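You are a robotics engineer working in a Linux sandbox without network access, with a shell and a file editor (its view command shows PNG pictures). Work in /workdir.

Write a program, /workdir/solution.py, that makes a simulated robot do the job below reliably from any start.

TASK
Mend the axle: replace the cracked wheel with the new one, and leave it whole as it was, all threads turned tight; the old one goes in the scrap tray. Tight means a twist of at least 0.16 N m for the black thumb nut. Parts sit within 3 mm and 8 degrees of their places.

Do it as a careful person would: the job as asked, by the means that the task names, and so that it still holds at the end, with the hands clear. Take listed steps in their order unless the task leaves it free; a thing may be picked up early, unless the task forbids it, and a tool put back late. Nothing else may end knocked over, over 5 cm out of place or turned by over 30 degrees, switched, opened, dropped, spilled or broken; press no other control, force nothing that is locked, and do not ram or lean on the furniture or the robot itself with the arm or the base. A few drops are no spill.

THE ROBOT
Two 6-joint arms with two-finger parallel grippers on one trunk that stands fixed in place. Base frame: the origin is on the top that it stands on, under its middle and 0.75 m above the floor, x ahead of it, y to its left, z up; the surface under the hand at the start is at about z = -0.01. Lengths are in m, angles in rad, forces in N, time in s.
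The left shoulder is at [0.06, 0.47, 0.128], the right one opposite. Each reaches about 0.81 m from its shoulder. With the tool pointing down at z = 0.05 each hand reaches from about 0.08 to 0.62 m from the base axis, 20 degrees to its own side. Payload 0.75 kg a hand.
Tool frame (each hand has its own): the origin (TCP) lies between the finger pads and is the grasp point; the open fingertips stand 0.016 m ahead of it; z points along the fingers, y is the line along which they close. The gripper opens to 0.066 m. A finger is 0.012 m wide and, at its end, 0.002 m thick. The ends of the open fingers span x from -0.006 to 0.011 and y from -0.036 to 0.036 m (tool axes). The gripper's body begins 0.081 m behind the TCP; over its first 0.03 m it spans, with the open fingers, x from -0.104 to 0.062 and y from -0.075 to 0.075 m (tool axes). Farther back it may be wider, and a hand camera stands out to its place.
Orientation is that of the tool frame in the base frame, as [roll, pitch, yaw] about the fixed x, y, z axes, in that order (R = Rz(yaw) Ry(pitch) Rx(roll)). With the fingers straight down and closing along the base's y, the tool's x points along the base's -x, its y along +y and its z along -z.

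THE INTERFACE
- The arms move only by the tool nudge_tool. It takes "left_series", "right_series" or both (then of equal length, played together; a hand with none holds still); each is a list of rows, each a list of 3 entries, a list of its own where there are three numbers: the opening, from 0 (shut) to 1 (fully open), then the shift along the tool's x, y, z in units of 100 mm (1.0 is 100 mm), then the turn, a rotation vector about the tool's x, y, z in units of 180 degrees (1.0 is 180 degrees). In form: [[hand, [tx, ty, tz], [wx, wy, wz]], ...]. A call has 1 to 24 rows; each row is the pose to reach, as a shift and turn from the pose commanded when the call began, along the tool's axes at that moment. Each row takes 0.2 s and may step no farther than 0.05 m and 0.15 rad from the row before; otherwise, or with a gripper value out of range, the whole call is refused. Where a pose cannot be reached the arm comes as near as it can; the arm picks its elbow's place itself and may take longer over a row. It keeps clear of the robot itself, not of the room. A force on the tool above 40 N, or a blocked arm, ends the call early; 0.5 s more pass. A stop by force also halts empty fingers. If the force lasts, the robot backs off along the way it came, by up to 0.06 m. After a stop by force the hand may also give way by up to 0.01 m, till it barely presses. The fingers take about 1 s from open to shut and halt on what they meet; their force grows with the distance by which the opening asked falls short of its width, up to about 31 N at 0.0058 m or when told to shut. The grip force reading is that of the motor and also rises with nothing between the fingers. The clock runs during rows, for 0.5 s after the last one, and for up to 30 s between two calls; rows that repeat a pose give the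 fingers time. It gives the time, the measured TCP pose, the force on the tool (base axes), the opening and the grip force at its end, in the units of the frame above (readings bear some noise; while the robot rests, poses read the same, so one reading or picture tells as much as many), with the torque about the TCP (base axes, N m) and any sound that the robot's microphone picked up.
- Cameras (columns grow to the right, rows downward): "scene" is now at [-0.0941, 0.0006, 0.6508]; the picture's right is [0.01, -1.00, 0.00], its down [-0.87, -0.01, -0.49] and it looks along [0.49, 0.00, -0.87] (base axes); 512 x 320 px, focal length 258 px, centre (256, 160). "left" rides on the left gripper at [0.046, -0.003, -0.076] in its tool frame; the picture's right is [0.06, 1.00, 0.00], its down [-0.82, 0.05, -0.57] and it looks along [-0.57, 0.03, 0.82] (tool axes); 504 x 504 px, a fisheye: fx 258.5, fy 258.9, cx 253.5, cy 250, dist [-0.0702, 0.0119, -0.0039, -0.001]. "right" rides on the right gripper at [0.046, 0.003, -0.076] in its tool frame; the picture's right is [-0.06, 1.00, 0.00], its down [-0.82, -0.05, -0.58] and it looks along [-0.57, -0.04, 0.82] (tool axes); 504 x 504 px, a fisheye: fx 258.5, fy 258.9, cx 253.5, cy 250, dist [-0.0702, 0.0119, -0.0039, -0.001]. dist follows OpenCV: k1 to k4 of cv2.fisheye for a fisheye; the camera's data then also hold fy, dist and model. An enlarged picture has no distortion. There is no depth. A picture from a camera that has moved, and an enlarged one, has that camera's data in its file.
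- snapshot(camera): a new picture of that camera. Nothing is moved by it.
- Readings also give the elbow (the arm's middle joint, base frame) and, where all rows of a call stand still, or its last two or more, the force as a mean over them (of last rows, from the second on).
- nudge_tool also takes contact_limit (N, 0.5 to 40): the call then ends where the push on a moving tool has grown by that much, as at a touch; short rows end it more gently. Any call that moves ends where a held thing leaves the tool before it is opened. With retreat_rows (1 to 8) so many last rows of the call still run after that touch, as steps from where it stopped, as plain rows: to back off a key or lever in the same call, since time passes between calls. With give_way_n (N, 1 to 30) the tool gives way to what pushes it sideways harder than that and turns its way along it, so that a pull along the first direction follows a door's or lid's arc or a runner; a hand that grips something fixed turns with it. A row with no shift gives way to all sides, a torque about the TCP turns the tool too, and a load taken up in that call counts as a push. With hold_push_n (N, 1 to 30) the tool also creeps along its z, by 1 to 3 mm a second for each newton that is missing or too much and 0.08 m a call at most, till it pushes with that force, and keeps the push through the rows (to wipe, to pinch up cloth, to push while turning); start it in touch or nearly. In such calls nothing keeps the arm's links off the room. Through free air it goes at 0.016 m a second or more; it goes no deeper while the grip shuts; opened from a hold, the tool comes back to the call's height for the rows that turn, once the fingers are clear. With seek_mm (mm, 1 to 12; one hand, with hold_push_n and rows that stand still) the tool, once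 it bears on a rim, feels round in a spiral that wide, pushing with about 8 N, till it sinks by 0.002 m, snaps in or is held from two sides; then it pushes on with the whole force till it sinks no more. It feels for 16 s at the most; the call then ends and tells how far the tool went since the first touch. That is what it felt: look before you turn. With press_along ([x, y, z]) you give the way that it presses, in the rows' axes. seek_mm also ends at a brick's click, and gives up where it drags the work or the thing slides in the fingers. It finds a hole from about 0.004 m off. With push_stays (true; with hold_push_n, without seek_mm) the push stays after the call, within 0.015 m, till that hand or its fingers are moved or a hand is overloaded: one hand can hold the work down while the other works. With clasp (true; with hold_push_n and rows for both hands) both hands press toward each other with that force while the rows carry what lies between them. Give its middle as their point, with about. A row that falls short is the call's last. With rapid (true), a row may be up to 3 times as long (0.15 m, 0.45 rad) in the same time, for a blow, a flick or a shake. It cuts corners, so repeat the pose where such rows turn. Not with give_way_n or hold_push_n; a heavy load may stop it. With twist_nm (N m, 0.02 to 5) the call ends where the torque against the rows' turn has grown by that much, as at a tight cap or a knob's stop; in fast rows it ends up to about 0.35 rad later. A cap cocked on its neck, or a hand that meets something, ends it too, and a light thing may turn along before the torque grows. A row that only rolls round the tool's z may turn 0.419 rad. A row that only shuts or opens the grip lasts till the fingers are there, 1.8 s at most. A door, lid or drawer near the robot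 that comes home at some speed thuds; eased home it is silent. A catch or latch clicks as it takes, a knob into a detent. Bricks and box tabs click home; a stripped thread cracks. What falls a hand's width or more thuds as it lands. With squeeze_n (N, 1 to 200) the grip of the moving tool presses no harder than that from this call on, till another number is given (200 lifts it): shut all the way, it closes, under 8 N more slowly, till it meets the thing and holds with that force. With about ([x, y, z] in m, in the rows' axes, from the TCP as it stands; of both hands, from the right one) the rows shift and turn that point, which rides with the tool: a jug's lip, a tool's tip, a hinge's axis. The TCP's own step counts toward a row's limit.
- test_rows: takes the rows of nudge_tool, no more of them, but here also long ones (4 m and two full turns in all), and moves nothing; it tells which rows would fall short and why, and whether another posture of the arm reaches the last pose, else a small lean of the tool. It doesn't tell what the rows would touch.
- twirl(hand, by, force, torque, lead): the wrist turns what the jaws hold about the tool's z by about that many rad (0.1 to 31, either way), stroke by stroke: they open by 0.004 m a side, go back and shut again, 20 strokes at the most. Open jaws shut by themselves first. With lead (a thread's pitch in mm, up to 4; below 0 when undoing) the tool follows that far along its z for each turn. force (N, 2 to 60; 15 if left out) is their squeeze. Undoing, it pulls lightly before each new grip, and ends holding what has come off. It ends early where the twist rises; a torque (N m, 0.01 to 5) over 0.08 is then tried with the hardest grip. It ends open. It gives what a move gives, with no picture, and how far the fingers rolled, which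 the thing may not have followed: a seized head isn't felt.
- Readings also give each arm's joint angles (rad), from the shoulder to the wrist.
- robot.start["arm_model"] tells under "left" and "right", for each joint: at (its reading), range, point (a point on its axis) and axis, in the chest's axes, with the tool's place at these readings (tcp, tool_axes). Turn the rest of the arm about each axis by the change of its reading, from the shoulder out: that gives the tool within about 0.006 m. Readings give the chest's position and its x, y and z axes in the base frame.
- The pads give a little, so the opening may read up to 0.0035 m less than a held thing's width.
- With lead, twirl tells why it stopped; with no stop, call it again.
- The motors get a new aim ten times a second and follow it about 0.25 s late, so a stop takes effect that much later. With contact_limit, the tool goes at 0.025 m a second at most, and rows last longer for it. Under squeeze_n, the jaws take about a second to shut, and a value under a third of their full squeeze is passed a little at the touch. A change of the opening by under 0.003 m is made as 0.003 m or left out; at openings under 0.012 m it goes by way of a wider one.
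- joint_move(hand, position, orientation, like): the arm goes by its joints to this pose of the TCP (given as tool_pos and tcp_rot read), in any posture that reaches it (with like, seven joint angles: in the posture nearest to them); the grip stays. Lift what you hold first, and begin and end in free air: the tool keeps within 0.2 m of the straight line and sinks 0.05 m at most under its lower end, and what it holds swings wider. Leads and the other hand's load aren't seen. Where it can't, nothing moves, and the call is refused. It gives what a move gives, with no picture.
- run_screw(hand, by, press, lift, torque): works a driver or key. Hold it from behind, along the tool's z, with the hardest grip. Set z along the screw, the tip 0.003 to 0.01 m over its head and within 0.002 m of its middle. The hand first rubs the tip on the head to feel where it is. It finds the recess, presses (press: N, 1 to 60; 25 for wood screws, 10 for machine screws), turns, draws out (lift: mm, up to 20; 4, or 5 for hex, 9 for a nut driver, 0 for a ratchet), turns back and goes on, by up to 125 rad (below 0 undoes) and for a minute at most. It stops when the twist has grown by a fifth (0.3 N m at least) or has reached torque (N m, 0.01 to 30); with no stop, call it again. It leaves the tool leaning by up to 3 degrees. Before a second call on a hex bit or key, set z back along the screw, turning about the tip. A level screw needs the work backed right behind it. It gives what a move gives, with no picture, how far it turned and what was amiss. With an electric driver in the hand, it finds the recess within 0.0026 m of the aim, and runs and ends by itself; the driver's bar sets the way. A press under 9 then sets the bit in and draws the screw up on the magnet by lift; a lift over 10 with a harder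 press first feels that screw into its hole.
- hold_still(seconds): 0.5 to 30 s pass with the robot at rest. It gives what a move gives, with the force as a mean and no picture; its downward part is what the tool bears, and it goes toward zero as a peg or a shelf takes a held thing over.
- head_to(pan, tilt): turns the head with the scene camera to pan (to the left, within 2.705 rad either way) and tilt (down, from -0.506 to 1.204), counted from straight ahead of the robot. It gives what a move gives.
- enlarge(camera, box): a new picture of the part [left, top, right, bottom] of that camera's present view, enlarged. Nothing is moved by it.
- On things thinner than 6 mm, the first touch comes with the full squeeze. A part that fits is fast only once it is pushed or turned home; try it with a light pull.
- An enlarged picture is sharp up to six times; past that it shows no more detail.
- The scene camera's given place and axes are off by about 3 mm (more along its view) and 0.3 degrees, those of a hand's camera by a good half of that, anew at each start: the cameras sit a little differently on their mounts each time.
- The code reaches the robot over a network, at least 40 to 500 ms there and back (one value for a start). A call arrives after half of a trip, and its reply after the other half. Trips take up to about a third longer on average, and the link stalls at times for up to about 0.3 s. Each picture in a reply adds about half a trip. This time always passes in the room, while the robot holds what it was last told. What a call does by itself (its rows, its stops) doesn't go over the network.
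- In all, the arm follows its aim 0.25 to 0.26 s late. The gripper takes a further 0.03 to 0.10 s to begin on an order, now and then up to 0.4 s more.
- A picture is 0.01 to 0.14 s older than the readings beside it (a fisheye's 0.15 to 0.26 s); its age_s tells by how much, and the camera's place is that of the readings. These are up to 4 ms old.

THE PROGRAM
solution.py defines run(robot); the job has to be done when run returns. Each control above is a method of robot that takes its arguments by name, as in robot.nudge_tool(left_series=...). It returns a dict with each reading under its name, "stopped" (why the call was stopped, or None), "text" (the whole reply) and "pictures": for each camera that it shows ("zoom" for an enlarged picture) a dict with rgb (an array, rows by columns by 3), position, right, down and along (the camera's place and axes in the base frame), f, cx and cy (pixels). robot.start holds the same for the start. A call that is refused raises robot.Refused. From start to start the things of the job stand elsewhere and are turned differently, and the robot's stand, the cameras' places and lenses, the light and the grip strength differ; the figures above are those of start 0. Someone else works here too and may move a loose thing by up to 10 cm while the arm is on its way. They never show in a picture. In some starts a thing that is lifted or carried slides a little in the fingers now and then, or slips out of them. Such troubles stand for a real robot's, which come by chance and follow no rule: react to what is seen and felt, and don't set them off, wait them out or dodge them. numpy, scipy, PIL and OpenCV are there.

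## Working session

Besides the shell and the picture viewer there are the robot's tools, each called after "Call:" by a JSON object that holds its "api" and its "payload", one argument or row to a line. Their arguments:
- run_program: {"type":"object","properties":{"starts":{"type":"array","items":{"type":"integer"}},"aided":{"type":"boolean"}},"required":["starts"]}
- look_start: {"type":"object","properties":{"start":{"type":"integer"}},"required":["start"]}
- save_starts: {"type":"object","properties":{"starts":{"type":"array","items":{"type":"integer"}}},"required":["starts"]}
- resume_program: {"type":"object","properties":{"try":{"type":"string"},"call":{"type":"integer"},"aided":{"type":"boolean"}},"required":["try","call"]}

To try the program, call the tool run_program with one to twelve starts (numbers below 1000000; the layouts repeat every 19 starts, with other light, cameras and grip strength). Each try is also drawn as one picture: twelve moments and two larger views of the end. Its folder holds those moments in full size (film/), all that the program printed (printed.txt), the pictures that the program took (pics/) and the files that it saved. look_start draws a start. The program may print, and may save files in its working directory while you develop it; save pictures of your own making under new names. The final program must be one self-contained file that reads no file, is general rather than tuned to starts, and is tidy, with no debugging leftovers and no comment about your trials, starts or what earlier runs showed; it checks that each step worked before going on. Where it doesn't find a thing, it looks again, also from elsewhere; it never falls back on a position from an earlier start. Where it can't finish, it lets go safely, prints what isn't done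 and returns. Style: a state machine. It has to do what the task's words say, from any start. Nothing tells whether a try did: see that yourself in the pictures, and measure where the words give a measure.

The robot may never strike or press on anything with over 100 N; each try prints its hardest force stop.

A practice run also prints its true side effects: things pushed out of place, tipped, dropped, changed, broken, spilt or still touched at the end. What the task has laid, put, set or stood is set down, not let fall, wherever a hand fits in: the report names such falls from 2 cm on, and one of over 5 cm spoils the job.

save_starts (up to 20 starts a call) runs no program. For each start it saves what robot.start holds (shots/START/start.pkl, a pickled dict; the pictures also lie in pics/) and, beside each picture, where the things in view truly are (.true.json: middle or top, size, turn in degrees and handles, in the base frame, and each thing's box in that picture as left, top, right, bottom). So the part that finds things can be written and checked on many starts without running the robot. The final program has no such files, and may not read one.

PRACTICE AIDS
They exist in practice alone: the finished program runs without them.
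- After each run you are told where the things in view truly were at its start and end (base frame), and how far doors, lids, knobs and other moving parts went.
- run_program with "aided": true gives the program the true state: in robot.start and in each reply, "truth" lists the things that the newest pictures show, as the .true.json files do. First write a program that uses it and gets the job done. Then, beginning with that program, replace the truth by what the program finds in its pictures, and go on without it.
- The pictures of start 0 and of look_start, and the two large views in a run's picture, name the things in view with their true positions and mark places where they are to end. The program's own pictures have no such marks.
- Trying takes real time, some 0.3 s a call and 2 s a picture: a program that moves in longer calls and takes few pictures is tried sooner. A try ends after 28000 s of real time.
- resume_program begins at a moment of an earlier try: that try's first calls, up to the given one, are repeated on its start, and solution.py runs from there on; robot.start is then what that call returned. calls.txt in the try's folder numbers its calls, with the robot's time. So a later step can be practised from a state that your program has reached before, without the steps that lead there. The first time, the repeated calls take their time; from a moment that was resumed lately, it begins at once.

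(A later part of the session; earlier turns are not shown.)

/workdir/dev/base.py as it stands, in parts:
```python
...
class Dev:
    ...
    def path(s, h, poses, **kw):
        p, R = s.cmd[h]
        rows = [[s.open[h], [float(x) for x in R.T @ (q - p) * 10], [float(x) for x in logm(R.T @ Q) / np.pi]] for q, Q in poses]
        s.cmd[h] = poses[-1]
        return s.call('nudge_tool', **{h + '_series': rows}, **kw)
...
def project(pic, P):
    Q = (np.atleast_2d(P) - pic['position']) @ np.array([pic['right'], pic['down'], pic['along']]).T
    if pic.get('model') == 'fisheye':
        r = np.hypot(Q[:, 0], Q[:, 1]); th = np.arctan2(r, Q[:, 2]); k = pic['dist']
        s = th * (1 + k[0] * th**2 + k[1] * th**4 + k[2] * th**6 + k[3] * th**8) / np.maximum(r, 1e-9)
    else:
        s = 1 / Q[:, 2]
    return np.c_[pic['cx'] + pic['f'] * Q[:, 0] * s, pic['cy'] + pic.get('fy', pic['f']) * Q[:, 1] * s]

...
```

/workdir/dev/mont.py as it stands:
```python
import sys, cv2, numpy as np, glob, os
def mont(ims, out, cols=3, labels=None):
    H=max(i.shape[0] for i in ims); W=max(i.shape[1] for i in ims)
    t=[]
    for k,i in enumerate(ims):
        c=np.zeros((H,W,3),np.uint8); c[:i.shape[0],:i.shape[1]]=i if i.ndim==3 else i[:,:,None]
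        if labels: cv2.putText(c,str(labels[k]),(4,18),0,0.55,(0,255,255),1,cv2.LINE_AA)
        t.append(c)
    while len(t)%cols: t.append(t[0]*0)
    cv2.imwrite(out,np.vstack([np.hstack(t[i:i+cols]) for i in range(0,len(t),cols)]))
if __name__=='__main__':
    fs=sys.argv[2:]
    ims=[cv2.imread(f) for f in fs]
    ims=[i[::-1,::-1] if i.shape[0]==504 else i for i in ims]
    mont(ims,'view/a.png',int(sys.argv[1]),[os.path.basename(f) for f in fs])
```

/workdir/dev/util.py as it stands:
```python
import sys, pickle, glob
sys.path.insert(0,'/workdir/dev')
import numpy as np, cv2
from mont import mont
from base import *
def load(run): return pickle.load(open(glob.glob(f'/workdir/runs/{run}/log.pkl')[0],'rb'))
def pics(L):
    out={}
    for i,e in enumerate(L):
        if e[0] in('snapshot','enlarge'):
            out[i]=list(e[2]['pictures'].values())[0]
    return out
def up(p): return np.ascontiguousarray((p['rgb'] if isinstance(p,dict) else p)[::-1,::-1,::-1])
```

View /workdir/view/a.png

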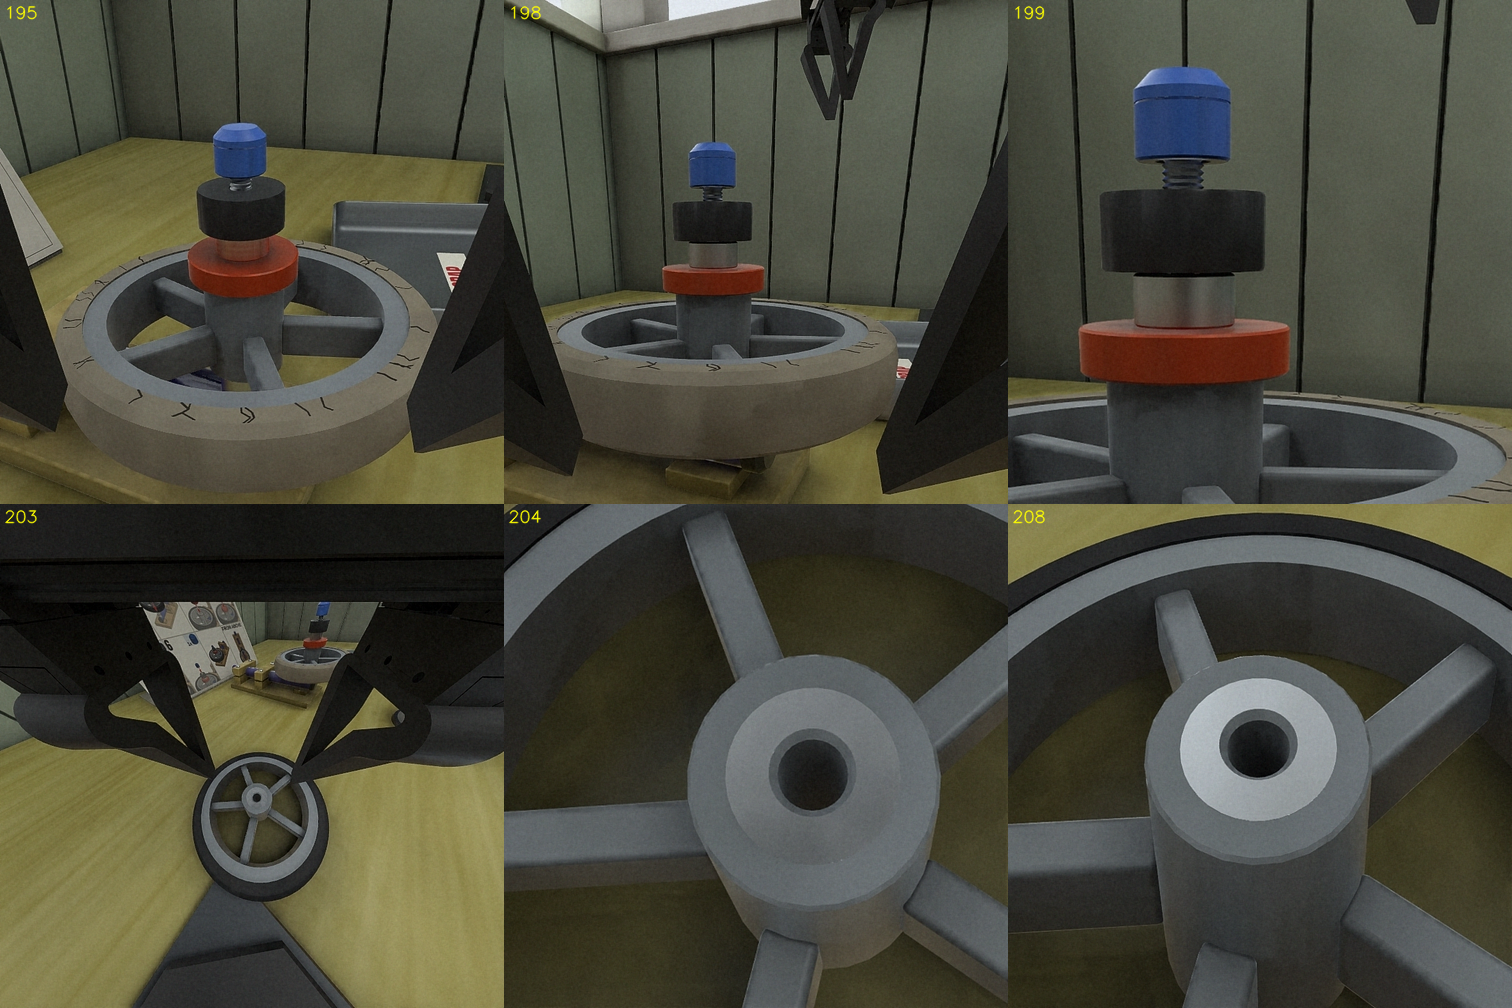

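```bash
cd /workdir && cat > dev/vis.py <<'EOF'
import numpy as np, cv2
from scipy.spatial.transform import Rotation as Rot
MM = 1e-3
UP = np.array([0., 0., 1.])
def unit(v): return v / np.linalg.norm(v, axis=-1, keepdims=True)

class View:
    def __init__(s, pic):
        s.rgb = pic['rgb']; s.pos = np.array(pic['position'], float)
        s.R = Rot.from_matrix(np.array([pic['right'], pic['down'], pic['along']])).as_matrix()
        s.f = np.array([pic['f'], pic.get('fy', pic['f'])]); s.c = np.array([pic['cx'], pic['cy']]) - 0.5
        s.k = np.array(pic['dist']) if pic.get('model') == 'fisheye' else None
        s.img = cv2.GaussianBlur(s.rgb.astype(np.float32), (0, 0), 1.0)
        s.free = np.ones(s.rgb.shape[:2], np.uint8)
    def bend(s, t):
        q = t * t; k = s.k
        return t * (1 + q * (k[0] + q * (k[1] + q * (k[2] + q * k[3]))))
    def project(s, P):
        Q = (P - s.pos) @ s.R.T
        if s.k is None: sc = 1 / np.maximum(Q[..., 2], 1e-4)
        else:
            r = np.maximum(np.hypot(Q[..., 0], Q[..., 1]), 1e-9)
            sc = s.bend(np.minimum(np.arctan2(r, Q[..., 2]), 1.4)) / r
        return s.c + s.f * Q[..., :2] * sc[..., None]
    def ray(s, uv):
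        m = (np.asarray(uv, float) - s.c) / s.f
        if s.k is None: d = np.concatenate([m, np.ones_like(m[..., :1])], -1)
        else:
            r = np.maximum(np.linalg.norm(m, axis=-1, keepdims=True), 1e-9)
            g = np.linspace(0, 1.4, 400); t = np.interp(r, s.bend(g), g)
            d = np.concatenate([m / r * np.sin(t), np.cos(t)], -1)
        return unit(d) @ s.R
    def on_level(s, uv, z):
        d = s.ray(uv)
        return s.pos + d * ((z - s.pos[2]) / d[..., 2:])
    def sample(s, img, uv):
        f = uv.reshape(-1, uv.shape[-2], 2).astype(np.float32)
        out = cv2.remap(img, f[..., 0], f[..., 1], cv2.INTER_LINEAR, borderMode=cv2.BORDER_CONSTANT)
        return out.reshape(uv.shape[:-1] + img.shape[2:])

def frame_of(axis, toward):
    x = unit(toward - axis * (toward @ axis) + 1e-9)
    return np.array([x, np.cross(axis, x), axis])

def outline(view, model, base, axis, pitch=4.0):
    """samples: local points, tangents, index"""
    F = frame_of(axis, view.pos - base); eye = F @ (view.pos - base)
    px = np.linalg.norm(eye) / view.f[0]
    P, T, I = [], [], []
    for i, (r, h) in enumerate(model['rings']):
        n = int(np.clip(2 * np.pi * r * MM / px / pitch, 24, 160)); a = (np.arange(n) + .5) * 2 * np.pi / n
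        P.append(np.c_[r * np.cos(a), r * np.sin(a), np.full(n, h)] * MM); T.append(np.c_[-np.sin(a), np.cos(a), np.zeros(n)]); I.append(np.full(n, i))
    for j, (r, h0, h1) in enumerate(model['walls']):
        if eye[0] < r * MM * 1.05: continue
        a = np.arccos(r * MM / eye[0]); n = int(np.clip((h1 - h0) * MM * eye[0] / np.linalg.norm(eye) / px / pitch, 1, 60))
        h = h0 + (h1 - h0) * (np.arange(n) + .5) / n
        for sg in (1, -1):
            P.append(np.c_[np.full(n, r * np.cos(a)), np.full(n, sg * r * np.sin(a)), h] * MM); T.append(np.tile(UP, (n, 1))); I.append(np.full(n, 100 + j))
    P, T, I = np.vstack(P), np.vstack(T), np.concatenate(I)
    seen = np.ones(len(P), bool); D = eye - P
    near = -(P[:, :2] * D[:, :2]).sum(1) / np.maximum((D[:, :2] ** 2).sum(1), 1e-12)
    for r0, r1, h0, h1 in np.array(model['solids']) * MM:
        e = 0.25 * MM
        ta = (h0 + e - P[:, 2]) / D[:, 2]; tb = (h1 - e - P[:, 2]) / D[:, 2]
        t0 = np.maximum(np.minimum(ta, tb), 0); t1 = np.maximum(ta, tb)
        rad = lambda t: np.linalg.norm(P[:, :2] + D[:, :2] * t[:, None], axis=1)
        seen &= ~((t1 > t0) & (rad(np.clip(near, t0, t1)) < r1 - e) & (np.maximum(rad(t0), rad(t1)) > r0 + e))
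    return P[seen], T[seen], I[seen], F

def edges(view, W, Tw, reach):
    uv = view.project(W); t = unit(view.project(W + Tw * 1e-4) - uv + 1e-12); n = t[:, ::-1] * [1, -1]
    s = np.arange(-reach - 1, reach + 1.01, 0.5)
    pts = uv[:, None] + n[:, None] * s[:, None]
    prof = sum(view.sample(view.img, pts + t[:, None] * o) for o in (-1.5, 0, 1.5)) / 3
    ok = view.sample(view.free.astype(np.float32), pts).min(1) > 0.99
    g = np.linalg.norm(prof[:, 2:] - prof[:, :-2], axis=2); s = s[1:-1]
    peak = (g[:, 1:-1] >= g[:, :-2]) & (g[:, 1:-1] > g[:, 2:]); gm = g[:, 1:-1]
    score = peak * gm / (gm + 6) * np.exp(-0.5 * (s[1:-1] / (0.6 * reach)) ** 2)
    j = score.argmax(1) + 1; i = np.arange(len(j))
    a, b, c = g[i, j - 1], g[i, j], g[i, j + 1]
    off = s[j] + 0.25 * (a - c) / np.minimum(a - 2 * b + c, -1e-6)
    w = ok * (score.max(1) > 0) * b ** 2 / (b ** 2 + 16)
    return uv, n, np.clip(off, -reach, reach), w, ok

def fit(view, model, base, axis, reaches=(8, 6, 4, 3, 2, 2), sig_t=0.1, sig_p=0.02, info=None):
    base = np.array(base, float); b0 = base.copy(); a0 = axis.copy()
    for reach in reaches:
        P, T, I, F = outline(view, model, base, axis)
        Q = P @ F; W = base + Q
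        uv, n, off, w, ok = edges(view, W, T @ F, reach)
        moves = [np.tile(e, (len(W), 1)) for e in np.eye(3)] + [np.cross(F[0], Q), np.cross(F[1], Q)]
        A = np.stack([((view.project(W + m * 1e-5) - uv) * n).sum(1) * 1e5 for m in moves], 1)
        pri = 1 / np.r_[np.broadcast_to(sig_p, 3), sig_t, sig_t] ** 2
        x0 = np.r_[b0 - base, F[:2] @ np.cross(axis, a0)]; x = np.zeros(5)
        for it in range(6):
            res = off - A @ x; k = w / (1 + (res / max(0.5, reach * 0.5 * 0.75 ** it)) ** 2) ** 2
            H = A.T @ (A * k[:, None]) + np.diag(pri)
            x = np.linalg.solve(H, A.T @ (k * off) + pri * x0)
        base = base + x[:3]; axis = Rot.from_rotvec(x[3:] @ F[:2]).apply(axis)
    res = off - A @ x
    q = (w * (np.abs(res) < 1)).sum() / max(ok.sum(), 1)
    if info is not None: info.update(P=P, I=I, F=F, hit=uv + n * off[:, None], n=n, w=w, res=res, H=H, ok=ok)
    return base, axis, q

def shift_search(view, model, base, axis, reach, step=2):
    P, T, I, F = outline(view, model, base, axis, 8.0)
    W = base + P @ F; uv = view.project(W); t = unit(view.project(W + T @ F * 1e-4) - uv + 1e-12); n = (t[:, ::-1] * [1, -1]).astype(np.float32)
    im = cv2.GaussianBlur(view.img, (0, 0), 0.6 * step)
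    gx = cv2.Sobel(im, -1, 1, 0) / 8; gy = cv2.Sobel(im, -1, 0, 1) / 8
    g = np.arange(-reach, reach + 1, step); S = np.stack(np.meshgrid(g, g), -1).reshape(-1, 2)
    pts = uv[None] + S[:, None]
    m = np.linalg.norm(view.sample(gx, pts) * n[:, :1] + view.sample(gy, pts) * n[:, 1:], axis=2)
    sc = (m / (m + 4)).mean(1); b = S[sc.argmax()]
    mid = W.mean(0); u = view.project(mid)
    Q = Rot.from_rotvec(np.cross(view.ray(u), view.ray(u + b)))
    return view.pos + Q.apply(base - view.pos), Q.apply(axis), sc.max()

def draw(view, items, scale=1):
    im = cv2.resize(view.rgb, None, fx=scale, fy=scale, interpolation=cv2.INTER_CUBIC)
    for model, base, axis in items:
        P, T, I, F = outline(view, model, base, axis)
        for u in (view.project(base + P @ F) + .5) * scale - .5:
            if np.abs(u).max() < 5000: cv2.circle(im, tuple(np.round(u * 16).astype(int)), 8, (0, 255, 0), -1, cv2.LINE_AA, 4)
    return np.ascontiguousarray(im[::-1, ::-1, ::-1])

def blue(view):
    r, g, b = np.moveaxis(view.img, 2, 0)
    return ((b - r) / (b + r + 20) > 0.25) & (g > r * 1.15)
EOF
cat > /tmp/a.py <<'EOF'
import sys; sys.path.insert(0,'dev')
from util import *
from vis import *
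M=dict(rings=[(57,28),(65.5,28),(57,2),(75,23),(75,5),(21,42),(21,51),(16,61.5),(16,75.5),(9,81),(9,93),(6,96)],
 walls=[(9,81,93),(16,61.5,75.5),(21,42,51),(16,24,42),(75,5,23),(10,51,61.5)],
 solids=[(0,9,81,93),(0,6,93,96),(0,16,61.5,75.5),(0,10,51,61.5),(0,21,42,51),(0,16,0,42),(57,65.5,2,28),(65,75,5,23)])
L=load('006_start15'); P=pics(L)
base0=np.array([0.243,0.002,0.0545]); ims=[]
ks=[6,55,78,90,195,198]
ks=[k if k in P and L[k][0]=='enlarge' else min(j for j in P if j>k and L[j][0]=='enlarge') for k in ks]
for i in ks:
    v=View(P[i]); 
    n,lab,st,cen=cv2.connectedComponentsWithStats(blue(v).astype(np.uint8)); u=cen[1+st[1:,4].argmax()]
    Q=Rot.from_rotvec(np.cross(unit(base0+[0,0,.088]-v.pos),v.ray(u)))
    b,a=v.pos+Q.apply(base0-v.pos),Q.apply(UP)
    b,a,q=fit(v,M,b,a,(14,12,10,8,6,4,3,2,2))
    print(i,b*1e3,np.degrees(a[:2]),q)
    ims.append(draw(v,[(M,b,a)]))
mont(ims,'view/a.png',3,ks)
EOF
python3 /tmp/a.py
```

```text
6 [249.14  12.29  50.95] [-2.11 -0.11] 0.4310103117376766
57 [249.21   9.84  52.16] [-1.55 -0.85] 0.4131153828388936
80 [252.52  10.79  55.92] [-1.97  0.88] 0.4170967522107074
92 [244.78  13.34  57.45] [-1.57  0.83] 0.501926215411407
195 [241.22   6.92  55.62] [1.45 0.63] 0.4626807523060994
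198 [251.92  11.78  55.45] [ 1.92 -0.55] 0.42183967018879354
```

View /workdir/view/a.png

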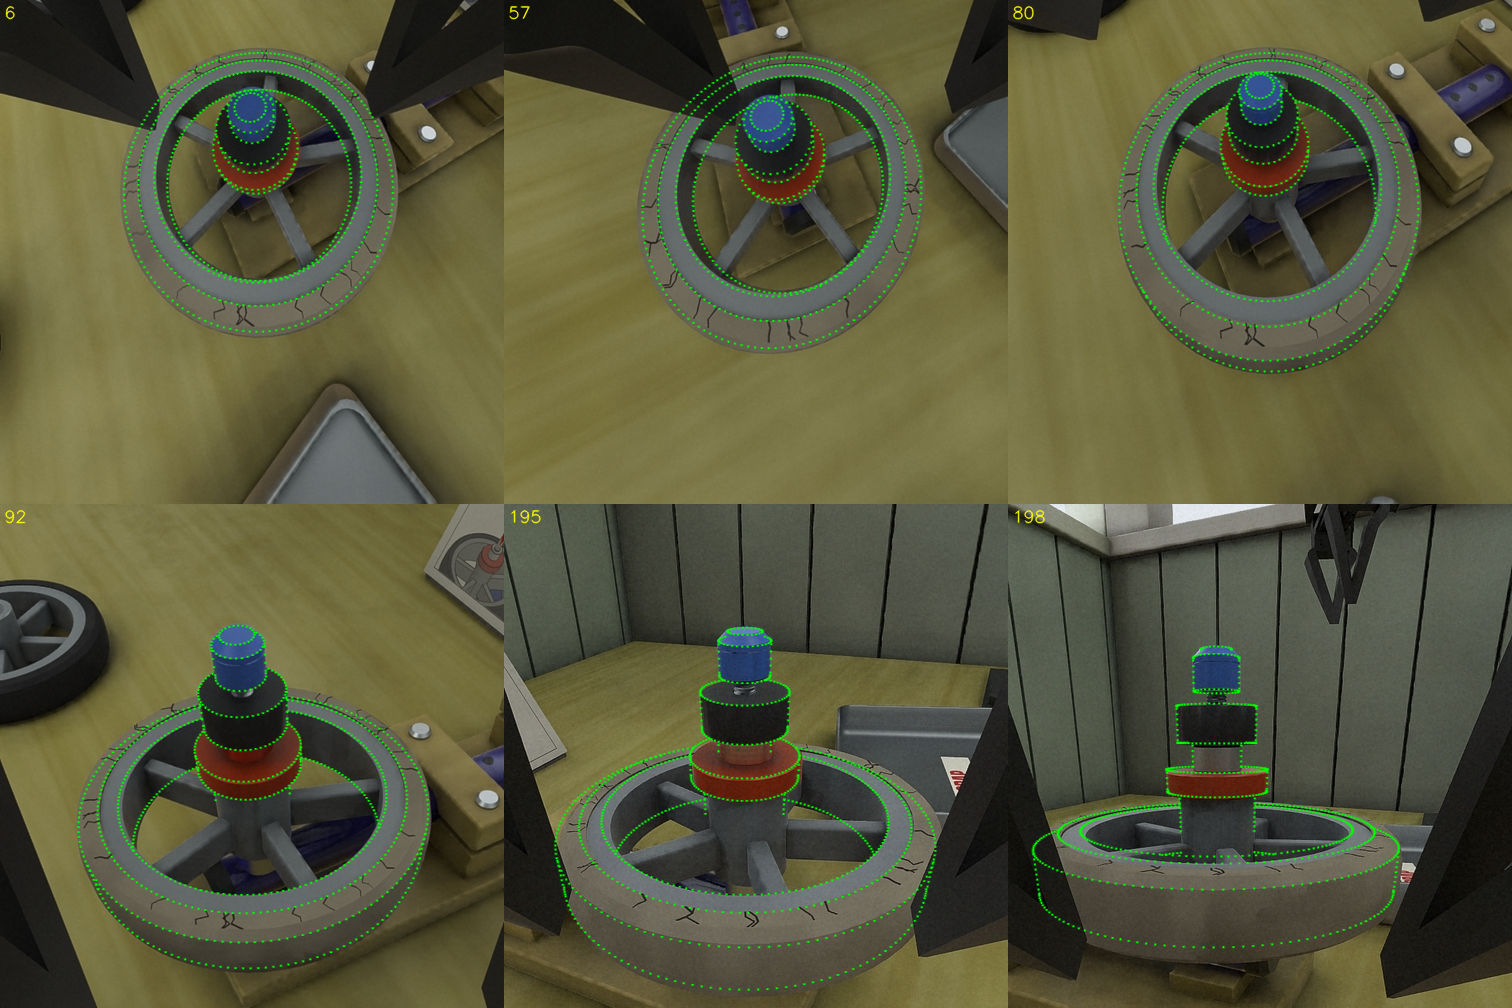

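```bash
cd /workdir && cat > dev/geo.py <<'EOF'
from util import *
from vis import *
def refine_geo(obs, M, rebuild, iters=6, prior=None, reaches=(4,3,2)):
    """obs: list of [view, base, axis]; joint solve for ring dims"""
    R0=np.array(M['rings'],float); nr=len(R0)
    sig=np.full((nr,2),3.0) if prior is None else np.array(prior,float)
    for it in range(iters):
        Hs=np.zeros((2*nr,2*nr)); gs=np.zeros(2*nr); cnt=np.zeros(nr); inl=np.zeros(nr)
        for o in obs:
            v=o[0]; info={}
            o[1],o[2],q=fit(v,M,o[1],o[2],reaches)
            P,T,I,F=outline(v,M,o[1],o[2]); Q=P@F; W=o[1]+Q
            uv,n,off,w,ok=edges(v,W,T@F,5 if it<iters//2 else 2.5)
            k=w/(1+(off/(2 if it<iters//2 else 0.7))**2)**2
            d=lambda m:((v.project(W+m*1e-5)-uv)*n).sum(1)*1e5
            A=np.stack([d(m) for m in [np.tile(e,(len(W),1)) for e in np.eye(3)]+[np.cross(F[0],Q),np.cross(F[1],Q)]],1)
            dr=d(unit(P*[1,1,0])@F)*MM; dh=d(np.tile(F[2],(len(W),1)))*MM
            B=np.zeros((len(W),2*nr))
            for j in range(nr):
                B[I==j,2*j]=dr[I==j]; B[I==j,2*j+1]=dh[I==j]; cnt[j]+=(I==j).sum(); inl[j]+=(w*(np.abs(off)<1))[I==j].sum()
            Haa=A.T@(A*k[:,None]); Hab=A.T@(B*k[:,None]); X=np.linalg.solve(Haa,np.c_[Hab,A.T@(k*off)])
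            Hs+=B.T@(B*k[:,None])-Hab.T@X[:,:-1]; gs+=B.T@(k*off)-Hab.T@X[:,-1]
        cur=np.array(M['rings'],float); pr=100/sig.ravel()**2
        x=np.linalg.solve(Hs+np.diag(pr),gs+pr*(R0-cur).ravel())
        M=rebuild(cur+x.reshape(-1,2))
    for r,a,b in zip(M['rings'],inl,cnt): print(np.round(r,2),round(a/max(b,1),2),b)
    return M
EOF
cat > /tmp/a.py <<'EOF'
import sys; sys.path.insert(0,'dev')
from geo import *
def rebuild(r):
    r=np.array(r,float)
    return dict(rings=r,walls=[(9,82,92),(16,62.5,74.5),(21,43,50),(16,24,42),(10,52,61)],
 solids=[(0,8.5,82,92),(0,5.5,93,95),(0,15.5,62.5,75),(0,10,51,61.5),(0,20.3,42.5,50.5),(0,16,0,42),(r[0,0],r[1,0],r[2,1],min(r[0,1],r[1,1])),(65,r[3,0],3,r[3,1]),(65,r[4,0],7,r[4,1])])
M=rebuild([(57,28),(65.5,28),(57,1),(72,26),(75,20),(74,3),(21,42),(21,51),(16,61.5),(16,75.5),(9,81),(9,93),(6,96)])
prior=[(3,3)]*4+[(.05,3),(3,3),(1,.05),(1,1),(1,1),(1,1),(1,1),(1,1),(1,.2)]
obs=[]
for run,z in [('006_start15',0.0543),('006_start34',0.052)]:
  L=load(run); P=pics(L)
  base0=np.array([0.243,0.002,z])
  for i in P:
    if L[i][0]!='enlarge' or i>198 or 8<i<52 or 105<i<152: continue
    v=View(P[i]); 
    if v.f[0]<200: continue
    n,lab,st,cen=cv2.connectedComponentsWithStats(blue(v).astype(np.uint8)); u=cen[1+st[1:,4].argmax()]
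    Q=Rot.from_rotvec(np.cross(unit(base0+[0,0,.088]-v.pos),v.ray(u)))
    b,a=v.pos+Q.apply(base0-v.pos),Q.apply(UP)
    b,a,q=fit(v,M,b,a,(14,12,10,8,6,4,3,2,2))
    if q>0.35: obs.append([v,b,a,i])
print(len(obs))
M=refine_geo(obs,M,rebuild,8,prior)
mont([draw(o[0],[(M,o[1],o[2])]) for o in obs[::len(obs)//6][:6]],'view/a.png',3)
EOF
time python3 /tmp/a.py
```

```text
38
[55.78 26.84] 0.79 5406.0
[64.53 27.  ] 0.67 5709.0
[55.71  1.01] 0.64 2966.0
[71.53 25.27] 0.18 5695.0
[75.   20.67] 0.18 4869.0
[74.72  2.25] 0.18 1478.0
[21.22 42.  ] 0.7 1438.0
[21.41 50.52] 0.63 1932.0
[15.7  61.14] 0.59 1180.0
[15.85 75.35] 0.65 1578.0
[ 9.02 81.03] 0.7 765.0
[ 9.16 93.06] 0.79 1038.0
[ 6.07 96.05] 0.57 922.0
real	0m8.699s
user	0m8.549s
sys	0m0.297s
```

```bash
cd /workdir && cat >> dev/vis.py <<'EOF'

STACK = dict(rings=[(55.8, 26.9), (64.55, 27), (55.8, 1), (21.1, 42.2), (21.1, 50.6), (15.8, 61.3), (15.8, 75.3), (9, 81), (9.1, 93), (6, 96)],
    walls=[(9, 82, 92), (16, 62.5, 74.5), (21, 43, 50), (16, 24, 42), (10, 52, 61)],
    solids=[(0, 8.5, 82, 92), (0, 5.5, 93, 95), (0, 15.5, 62.5, 75), (0, 10, 51, 61.5), (0, 20.3, 42.5, 50.5), (0, 16, 0, 42), (55.8, 64.5, 1, 26.9), (65, 71, 3, 25), (65, 75, 7, 20)])
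def fit_stack(v, base0):
    n, lab, st, cen = cv2.connectedComponentsWithStats(blue(v).astype(np.uint8)); u = cen[1 + st[1:, 4].argmax()]
    Q = Rot.from_rotvec(np.cross(unit(base0 + [0, 0, .089] - v.pos), v.ray(u)))
    b, a = v.pos + Q.apply(base0 - v.pos), Q.apply(UP)
    best = None
    for t in [(0, 0), (1, 0), (-1, 0), (0, 1), (0, -1)]:
        Q = Rot.from_rotvec(np.r_[t, 0] * 0.04); top = b + a * 0.089; a2 = Q.apply(a)
        r = fit(v, STACK, top - a2 * 0.089, a2, (10, 8, 6, 4, 3, 2, 2))
        if best is None or r[2] > best[2]: best = r
    return best
EOF
cat > /tmp/a.py <<'EOF'
import sys; sys.path.insert(0,'dev')
from geo import *
out={}
for run,z in [('006_start15',0.0543),('006_start34',0.052)]:
  L=load(run); P=pics(L); out[run]=[]
  base0=np.array([0.243,0.002,z])
  for i in P:
    if i>198: continue
    v=View(P[i]); h=L[i][1]['camera']
    if v.f[0]<200: continue
    b,a,q=fit_stack(v,base0)
    last=L[i][4]; p=np.array(last[h+'_tool_pos'])
    Q=Rot.from_rotvec(np.cross(a,UP))
    pt=base0+Q.apply(p-b)
    out[run].append((i,h,L[i][0],b,a,q,{k:x for k,x in last.items() if k not in('pictures','truth')}))
    if run=='006_start15' or L[i][0]=='enlarge': print(i,h[0],L[i][0][:4],'cap',(b+a*.09-base0-[0,0,.09])*1e3,'tilt',np.degrees(a[:2]),'q %.2f'%q,'tcp err',(pt-p)*1e3, np.array(last[h+'_joint angles'])[[0,1,3,4,5,6]])
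pickle.dump(out,open('/tmp/cal.pkl','wb'))
EOF
time python3 /tmp/a.py > /tmp/o.txt; head -56 /tmp/o.txt; tail -n +57 /tmp/o.txt | grep enla | cut -c1-95
```

```text
5 r snap cap [ 3.16  9.1  -0.86] tilt [-2.12 -0.42] q 0.74 tcp err [-1.8  -8.83  0.9 ] [ 1.2   0.58  0.88 -0.    1.7   0.  ]
6 r enla cap [ 3.01  9.35 -0.64] tilt [-2.17 -0.52] q 0.72 tcp err [-1.63 -9.01  0.69] [ 1.2   0.58  0.88 -0.    1.7   0.  ]
9 r snap cap [ 3.74 10.06 -0.71] tilt [-2.18 -0.41] q 0.77 tcp err [-2.   -9.73  0.86] [ 1.2   0.55  0.91 -0.    1.69  0.  ]
10 r enla cap [ 3.5   9.71 -0.55] tilt [-2.16 -0.54] q 0.72 tcp err [-1.78 -9.28  0.72] [ 1.2   0.55  0.91 -0.    1.69  0.  ]
13 r snap cap [ 3.95  9.72 -0.46] tilt [-2.13 -0.5 ] q 0.73 tcp err [-2.25 -9.32  0.78] [ 1.21  0.55  0.9  -0.    1.69  0.01]
14 r enla cap [ 3.57  9.75 -0.09] tilt [-2.12 -0.57] q 0.74 tcp err [-1.89 -9.29  0.41] [ 1.21  0.55  0.9  -0.    1.69  0.01]
17 r snap cap [ 3.51  9.41 -0.79] tilt [-2.2  -0.45] q 0.75 tcp err [-1.74 -9.05  0.9 ] [ 1.2   0.55  0.9  -0.    1.69 -0.01]
18 r enla cap [ 3.43  9.47 -0.5 ] tilt [-2.17 -0.52] q 0.72 tcp err [-1.7  -9.05  0.61] [ 1.2   0.55  0.9  -0.    1.69 -0.01]
21 r snap cap [ 3.34  9.23 -1.36] tilt [-2.18 -0.38] q 0.76 tcp err [-1.71 -8.95  1.43] [ 1.2   0.56  0.9  -0.    1.69 -0.01]
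22 r enla cap [ 3.26  9.3  -0.7 ] tilt [-2.17 -0.52] q 0.72 tcp err [-1.66 -8.92  0.78] [ 1.2   0.56  0.9  -0.    1.69 -0.01]
25 r snap cap [3.44 9.52 0.08] tilt [-2.16 -0.46] q 0.75 tcp err [-1.96 -9.2   0.03] [ 1.2   0.56  0.9  -0.    1.69 -0.01]
26 r enla cap [ 3.24  9.47 -0.12] tilt [-2.17 -0.53] q 0.71 tcp err [-1.75 -9.1   0.24] [ 1.2   0.56  0.9  -0.    1.69 -0.01]
29 r snap cap [ 3.93  9.12 -0.91] tilt [-2.38 -0.33] q 0.75 tcp err [-2.14 -8.88  1.03] [ 1.2   0.56  0.89  0.    1.7  -0.  ]
30 r enla cap [ 3.77  9.21 -0.58] tilt [-2.34 -0.47] q 0.71 tcp err [-2.03 -8.86  0.71] [ 1.2   0.56  0.89  0.    1.7  -0.  ]
33 r snap cap [ 2.39  8.83 -0.47] tilt [-1.9  -0.33] q 0.77 tcp err [-0.98 -8.59  0.66] [ 1.21  0.56  0.89 -0.01  1.69  0.01]
34 r enla cap [ 2.06  8.71 -0.29] tilt [-1.85 -0.43] q 0.74 tcp err [-0.7  -8.39  0.47] [ 1.21  0.56  0.89 -0.01  1.69  0.01]
37 r snap cap [ 3.59  9.8  -0.82] tilt [-2.19 -0.65] q 0.75 tcp err [-2.21 -9.39  1.09] [ 1.21  0.58  0.89 -0.    1.7   0.  ]
38 r enla cap [ 3.38  9.55 -0.58] tilt [-2.13 -0.62] q 0.72 tcp err [-2.03 -9.16  0.83] [ 1.21  0.58  0.89 -0.    1.7   0.  ]
41 r snap cap [ 3.7   9.38 -0.62] tilt [-2.06 -0.38] q 0.75 tcp err [-2.05 -9.08  0.87] [ 1.21  0.55  0.9  -0.    1.69  0.  ]
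42 r enla cap [ 3.52  9.59 -0.47] tilt [-2.12 -0.53] q 0.74 tcp err [-1.83 -9.16  0.75] [ 1.21  0.55  0.9  -0.    1.69  0.  ]
45 r snap cap [ 3.59  9.57 -0.49] tilt [-2.14 -0.46] q 0.77 tcp err [-1.89 -9.2   0.75] [ 1.21  0.55  0.9  -0.01  1.7  -0.  ]
46 r enla cap [ 3.43  9.7  -0.17] tilt [-2.13 -0.54] q 0.74 tcp err [-1.75 -9.27  0.44] [ 1.21  0.55  0.9  -0.01  1.7  -0.  ]
49 r snap cap [ 3.53  9.2  -0.89] tilt [-2.15 -0.44] q 0.78 tcp err [-1.82 -8.85  1.14] [ 1.21  0.55  0.9  -0.    1.7   0.01]
50 r enla cap [ 3.41  9.46 -0.53] tilt [-2.16 -0.53] q 0.73 tcp err [-1.7  -9.04  0.8 ] [ 1.21  0.55  0.9  -0.    1.7   0.01]
53 r snap cap [ 1.17  5.51 -0.07] tilt [-2.42 -1.02] q 0.78 tcp err [ 0.43 -4.83  0.85] [1.21 0.48 1.05 0.   1.63 2.19]
56 r snap cap [2.73 6.42 0.16] tilt [-2.16 -0.93] q 0.74 tcp err [-1.31 -5.8   0.62] [ 1.21  0.47  1.05 -0.    1.63  1.51]
57 r enla cap [2.86 6.34 0.4 ] tilt [-2.25 -0.93] q 0.73 tcp err [-1.39 -5.73  0.41] [ 1.21  0.47  1.05 -0.    1.63  1.51]
59 r snap cap [3.57 8.1  0.31] tilt [-2.   -0.64] q 0.75 tcp err [-2.27 -7.69  0.38] [ 1.21  0.47  1.05 -0.    1.63  0.76]
60 r enla cap [3.59 8.19 0.51] tilt [-2.16 -0.72] q 0.71 tcp err [-2.19 -7.72  0.25] [ 1.21  0.47  1.05 -0.    1.63  0.76]
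62 r snap cap [ 1.21 10.98 -0.01] tilt [-2.3  -0.24] q 0.75 tcp err [  0.29 -10.82   0.5 ] [ 1.21  0.47  1.05 -0.    1.63 -0.74]
63 r enla cap [ 1.18 10.86  0.46] tilt [-2.26 -0.32] q 0.70 tcp err [  0.27 -10.66   0.05] [ 1.21  0.47  1.05 -0.    1.63 -0.74]
65 r snap cap [-0.77 10.57 -0.22] tilt [-2.57 -0.27] q 0.74 tcp err [  2.45 -10.39   0.69] [ 1.21  0.47  1.05 -0.01  1.63 -1.49]
66 r enla cap [-0.75 10.41  0.24] tilt [-2.51 -0.27] q 0.73 tcp err [  2.36 -10.24   0.22] [ 1.21  0.47  1.05 -0.01  1.63 -1.49]
68 r snap cap [-2.15  9.04 -0.22] tilt [-2.67 -0.45] q 0.74 tcp err [ 3.91 -8.75  0.71] [ 1.21  0.47  1.05 -0.01  1.64 -2.19]
73 r snap cap [3.11 9.66 1.71] tilt [-2.71 -0.51] q 0.78 tcp err [-1.41 -9.33 -1.46] [ 1.21  0.33  1.31 -0.01  1.22 -0.  ]
76 r snap cap [1.51 9.15 3.08] tilt [-3.15 -0.6 ] q 0.75 tcp err [ 0.43 -8.79 -2.84] [ 1.21  0.15  1.64  0.    0.76 -0.  ]
79 r snap cap [6.41 8.15 3.  ] tilt [-2.31  0.36] q 0.75 tcp err [-1.48 -8.91 -2.47] [ 1.21  0.16  1.25 -0.01  1.42  0.  ]
80 r enla cap [6.12 9.53 2.17] tilt [-2.49 -0.13] q 0.72 tcp err [-0.78 -9.25 -1.19] [ 1.21  0.16  1.25 -0.01  1.42  0.  ]
82 r snap cap [ 5.2  10.47  0.25] tilt [-1.85  0.26] q 0.74 tcp err [ -1.16 -11.05   0.45] [ 1.2   0.24  1.11 -0.    1.78  0.  ]
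83 r enla cap [ 5.33 11.71  1.25] tilt [-2.07 -0.3 ] q 0.73 tcp err [ -0.84 -11.06   0.44] [ 1.2   0.24  1.11 -0.    1.78  0.  ]
85 r snap cap [ 1.68 14.42  2.89] tilt [-1.73 -0.5 ] q 0.66 tcp err [ -0.47 -14.08   0.01] [ 1.32  0.25  1.39 -0.    1.51  0.12]
86 r enla cap [ 1.8  14.08  3.82] tilt [-1.89 -0.67] q 0.65 tcp err [ -0.5  -13.62  -0.5 ] [ 1.32  0.25  1.39 -0.    1.51  0.12]
88 r snap cap [1.49 7.92 1.16] tilt [-2.05  0.2 ] q 0.63 tcp err [-0.12 -8.05 -2.05] [ 1.09  0.24  1.4  -0.    1.51 -0.11]
89 r enla cap [0.1  8.59 0.91] tilt [-2.13 -0.04] q 0.58 tcp err [ 1.34 -8.56 -1.44] [ 1.09  0.24  1.4  -0.    1.51 -0.11]
91 r snap cap [-1.9  11.08  3.31] tilt [-1.94  0.17] q 0.76 tcp err [  3.2 -11.2  -2.2] [ 1.2   0.04  1.67 -0.    1.44 -0.01]
92 r enla cap [-1.17 11.52  3.88] tilt [-2.08 -0.13] q 0.76 tcp err [  2.55 -11.44  -1.9 ] [ 1.2   0.04  1.67 -0.    1.44 -0.01]
94 r snap cap [-5.95 11.96  7.05] tilt [-2.58 -0.58] q 0.74 tcp err [  5.38 -12.09  -4.12] [ 1.2  -0.1   2.05 -0.    0.8   0.01]
95 r enla cap [-6.32 11.    7.66] tilt [-2.67 -0.11] q 0.70 tcp err [  5.68 -11.02  -5.68] [ 1.2  -0.1   2.05 -0.    0.8   0.01]
97 r snap cap [-13.24   9.95   7.47] tilt [-2.31 -2.17] q 0.65 tcp err [ 10.82 -12.21  -1.57] [ 1.2  -0.09  2.3   0.    0.32 -0.01]
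98 r enla cap [-13.91   9.31   8.24] tilt [-2.91 -0.94] q 0.64 tcp err [ 10.78 -10.32  -4.64] [ 1.2  -0.09  2.3   0.    0.32 -0.01]
99 r enla cap [-13.28   9.27   8.59] tilt [-2.74 -0.76] q 0.53 tcp err [ 10.3  -10.09  -5.44] [ 1.2  -0.09  2.3   0.    0.32 -0.01]
105 l snap cap [ 1.28  2.33 -8.39] tilt [ 3.41 -2.94] q 0.37 tcp err [-3.97 -0.    8.51] [ 1.19  0.31  1.33 -0.    1.22  0.01]
109 l snap cap [-0.99  5.11  0.88] tilt [4.33 0.35] q 0.82 tcp err [-2.18 -5.37 -0.85] [ 1.19  0.29  1.35 -0.    1.21  0.01]
113 l snap cap [-1.5   5.42  1.34] tilt [4.29 0.36] q 0.78 tcp err [-1.64 -5.68 -1.22] [ 1.19  0.29  1.34 -0.    1.21 -0.  ]
117 l snap cap [-0.64  5.58  0.82] tilt [4.38 0.31] q 0.78 tcp err [-2.57 -5.81 -1.07] [ 1.2   0.29  1.34 -0.01  1.21  0.01]
121 l snap cap [-1.17  5.48  0.55] tilt [4.29 0.33] q 0.77 tcp err [-2.33 -5.75 -0.74] [ 1.2   0.29  1.33 -0.01  1.22  0.01]
154 l enla cap [-6.79  5.68  1.82] tilt [5.03 0.93] q 0.82 tcp err [ 3.05 -6.38 -1.59] [ 1.19  
157 l enla cap [-6.61  4.87  2.12] tilt [5.11 0.84] q 0.79 tcp err [ 2.87 -5.48 -1.9 ] [ 1.19  
160 l enla cap [-5.2   3.74  2.1 ] tilt [5.28 0.86] q 0.79 tcp err [ 1.46 -4.35 -1.99] [ 1.2   
163 l enla cap [-3.64  4.79  2.02] tilt [5.56 1.07] q 0.80 tcp err [-0.45 -5.57 -2.07] [ 1.2   
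166 l enla cap [-3.22  6.29  1.8 ] tilt [5.48 1.29] q 0.82 tcp err [-0.8  -7.23 -1.83] [ 1.2   
180 l enla cap [-10.66   3.75  -0.24] tilt [4.26 0.08] q 0.72 tcp err [ 1.48 -3.93 -0.44] [ 1.2
183 l enla cap [-17.14   1.26  -0.06] tilt [5.56 0.36] q 0.75 tcp err [ 5.21 -2.04 -1.35] [ 1.2
186 l enla cap [-8.87  3.55  6.61] tilt [5.52 1.33] q 0.55 tcp err [ 5.4  -4.39 -2.21] [ 1.08  
189 l enla cap [-6.62  1.74 -3.15] tilt [5.75 0.11] q 0.70 tcp err [ 2.52 -1.82 -3.64] [ 1.31  
192 l enla cap [-11.18   2.32   0.53] tilt [5.65 0.51] q 0.79 tcp err [ 7.26 -2.67 -3.6 ] [ 1.2
195 l enla cap [1.07 5.59 1.16] tilt [3.64 0.22] q 0.71 tcp err [-0.37 -5.55 -3.64] [ 1.2  -0.1
198 l enla cap [11.62  9.46  0.76] tilt [ 1.61 -0.32] q 0.62 tcp err [-9.98 -9.79 -2.82] [ 1.2 
6 r enla cap [ 1.52  9.36 -0.85] tilt [-2.48 -0.43] q 0.73 tcp err [ 0.04 -9.09  0.83] [ 1.2   
10 r enla cap [ 1.98  9.64 -0.43] tilt [-2.45 -0.42] q 0.76 tcp err [-0.08 -9.31  0.49] [ 1.2  
14 r enla cap [ 2.2   9.7  -0.49] tilt [-2.44 -0.48] q 0.78 tcp err [-0.3  -9.33  0.74] [ 1.21 
18 r enla cap [ 1.87  9.46 -0.72] tilt [-2.53 -0.39] q 0.76 tcp err [ 0.1  -9.16  0.68] [ 1.2  
22 r enla cap [ 2.01  9.29 -0.75] tilt [-2.53 -0.42] q 0.75 tcp err [-0.04 -8.96  0.75] [ 1.2  
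26 r enla cap [ 1.85  9.35 -0.76] tilt [-2.5  -0.42] q 0.77 tcp err [-0.11 -9.05  0.79] [ 1.2  
30 r enla cap [ 1.8   9.42 -0.73] tilt [-2.6  -0.39] q 0.77 tcp err [ 0.06 -9.14  0.7 ] [ 1.2  
34 r enla cap [ 1.89  9.63 -0.55] tilt [-2.46 -0.5 ] q 0.76 tcp err [ 0.   -9.25  0.72] [ 1.21 
38 r enla cap [ 1.66  9.55 -0.69] tilt [-2.45 -0.47] q 0.75 tcp err [-0.12 -9.26  0.86] [ 1.21 
42 r enla cap [ 2.09  9.59 -0.28] tilt [-2.47 -0.44] q 0.77 tcp err [-0.15 -9.25  0.46] [ 1.2  
46 r enla cap [ 1.93  9.56 -0.51] tilt [-2.5  -0.42] q 0.75 tcp err [ 0.04 -9.23  0.63] [ 1.2  
50 r enla cap [ 2.38  9.08 -0.69] tilt [-2.56 -0.35] q 0.76 tcp err [-0.35 -8.8   0.84] [ 1.2  
57 r enla cap [ 2.58  7.74 -0.23] tilt [-2.17 -0.72] q 0.77 tcp err [-1.2  -7.28  0.9 ] [ 1.2  
60 r enla cap [2.13 8.9  0.1 ] tilt [-2.23 -0.36] q 0.76 tcp err [-0.73 -8.68  0.45] [ 1.2   0.
63 r enla cap [0.15 9.94 0.32] tilt [-2.63 -0.43] q 0.72 tcp err [ 1.51 -9.67  0.22] [ 1.2   0.
66 r enla cap [-0.94  9.03  0.07] tilt [-2.71 -0.59] q 0.75 tcp err [ 2.69 -8.65  0.5 ] [ 1.2  
80 r enla cap [5.73 9.66 2.29] tilt [-2.88 -0.01] q 0.77 tcp err [ 0.33 -9.65 -1.32] [ 1.2   0.
83 r enla cap [ 4.47 11.63  0.87] tilt [-2.44 -0.21] q 0.76 tcp err [  0.79 -11.18   0.81] [ 1.
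86 r enla cap [ 0.62 13.89  4.6 ] tilt [-2.2 -0.5] q 0.68 tcp err [  0.92 -13.54  -1.2 ] [ 1.31
89 r enla cap [-1.61  8.55  0.01] tilt [-2.43  0.1 ] q 0.62 tcp err [ 3.33 -8.62 -0.94] [ 1.09 
92 r enla cap [-2.74 11.91  3.36] tilt [-2.32 -0.03] q 0.79 tcp err [  4.29 -11.89  -1.48] [ 1.
95 r enla cap [-9.22  5.74  6.02] tilt [-3.56 -2.23] q 0.37 tcp err [ 8.54 -6.17  0.66] [ 1.2  
98 r enla cap [-14.13  11.49   7.  ] tilt [-3.02 -0.44] q 0.66 tcp err [ 10.77 -11.99  -4.42] [
99 r enla cap [-15.07   9.08   7.68] tilt [-2.97 -0.28] q 0.58 tcp err [11.71 -9.41 -5.53] [ 1.
154 l enla cap [-7.91  5.43 -2.42] tilt [5.07 1.16] q 0.82 tcp err [ 3.88 -6.36  2.82] [ 1.19  
157 l enla cap [-7.05  3.59 -2.24] tilt [4.97 1.02] q 0.78 tcp err [ 3.09 -4.41  2.53] [ 1.19  
160 l enla cap [-5.63  3.59 -2.09] tilt [5.06 0.64] q 0.77 tcp err [ 1.6  -4.09  2.19] [ 1.19  
163 l enla cap [-2.06  5.13 -2.33] tilt [5.41 0.79] q 0.79 tcp err [-2.24 -5.76  2.03] [ 1.2   
166 l enla cap [-4.16  7.11  2.81] tilt [ 1.16 -0.52] q 0.34 tcp err [ 3.35 -6.75 -2.95] [ 1.2 
180 l enla cap [-8.62  2.27 -3.71] tilt [4.04 0.05] q 0.74 tcp err [-0.2  -2.38  2.92] [ 1.2   
183 l enla cap [-15.09   0.15  -4.16] tilt [5.24 0.44] q 0.75 tcp err [ 3.6  -1.12  2.79] [ 1.2
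186 l enla cap [-8.33  2.71  1.94] tilt [5.21 1.07] q 0.56 tcp err [ 4.25 -3.55  1.74] [ 1.09  
189 l enla cap [-5.07  1.14 -7.34] tilt [ 5.49 -0.09] q 0.70 tcp err [ 0.89 -1.07  0.32] [ 1.31
192 l enla cap [-10.09   0.63  -3.99] tilt [5.39 0.34] q 0.78 tcp err [ 5.93 -0.89  0.47] [ 1.2
195 l enla cap [ 3.56  3.76 -2.34] tilt [ 3.3  -0.21] q 0.71 tcp err [-3.12 -3.79 -0.8 ] [ 1.2 
198 l enla cap [13.9   6.96 -2.76] tilt [ 1.64 -0.08] q 0.62 tcp err [-12.35  -7.03   1.01] [ 1
real	0m19.809s
user	0m19.717s
sys	0m0.288s
```

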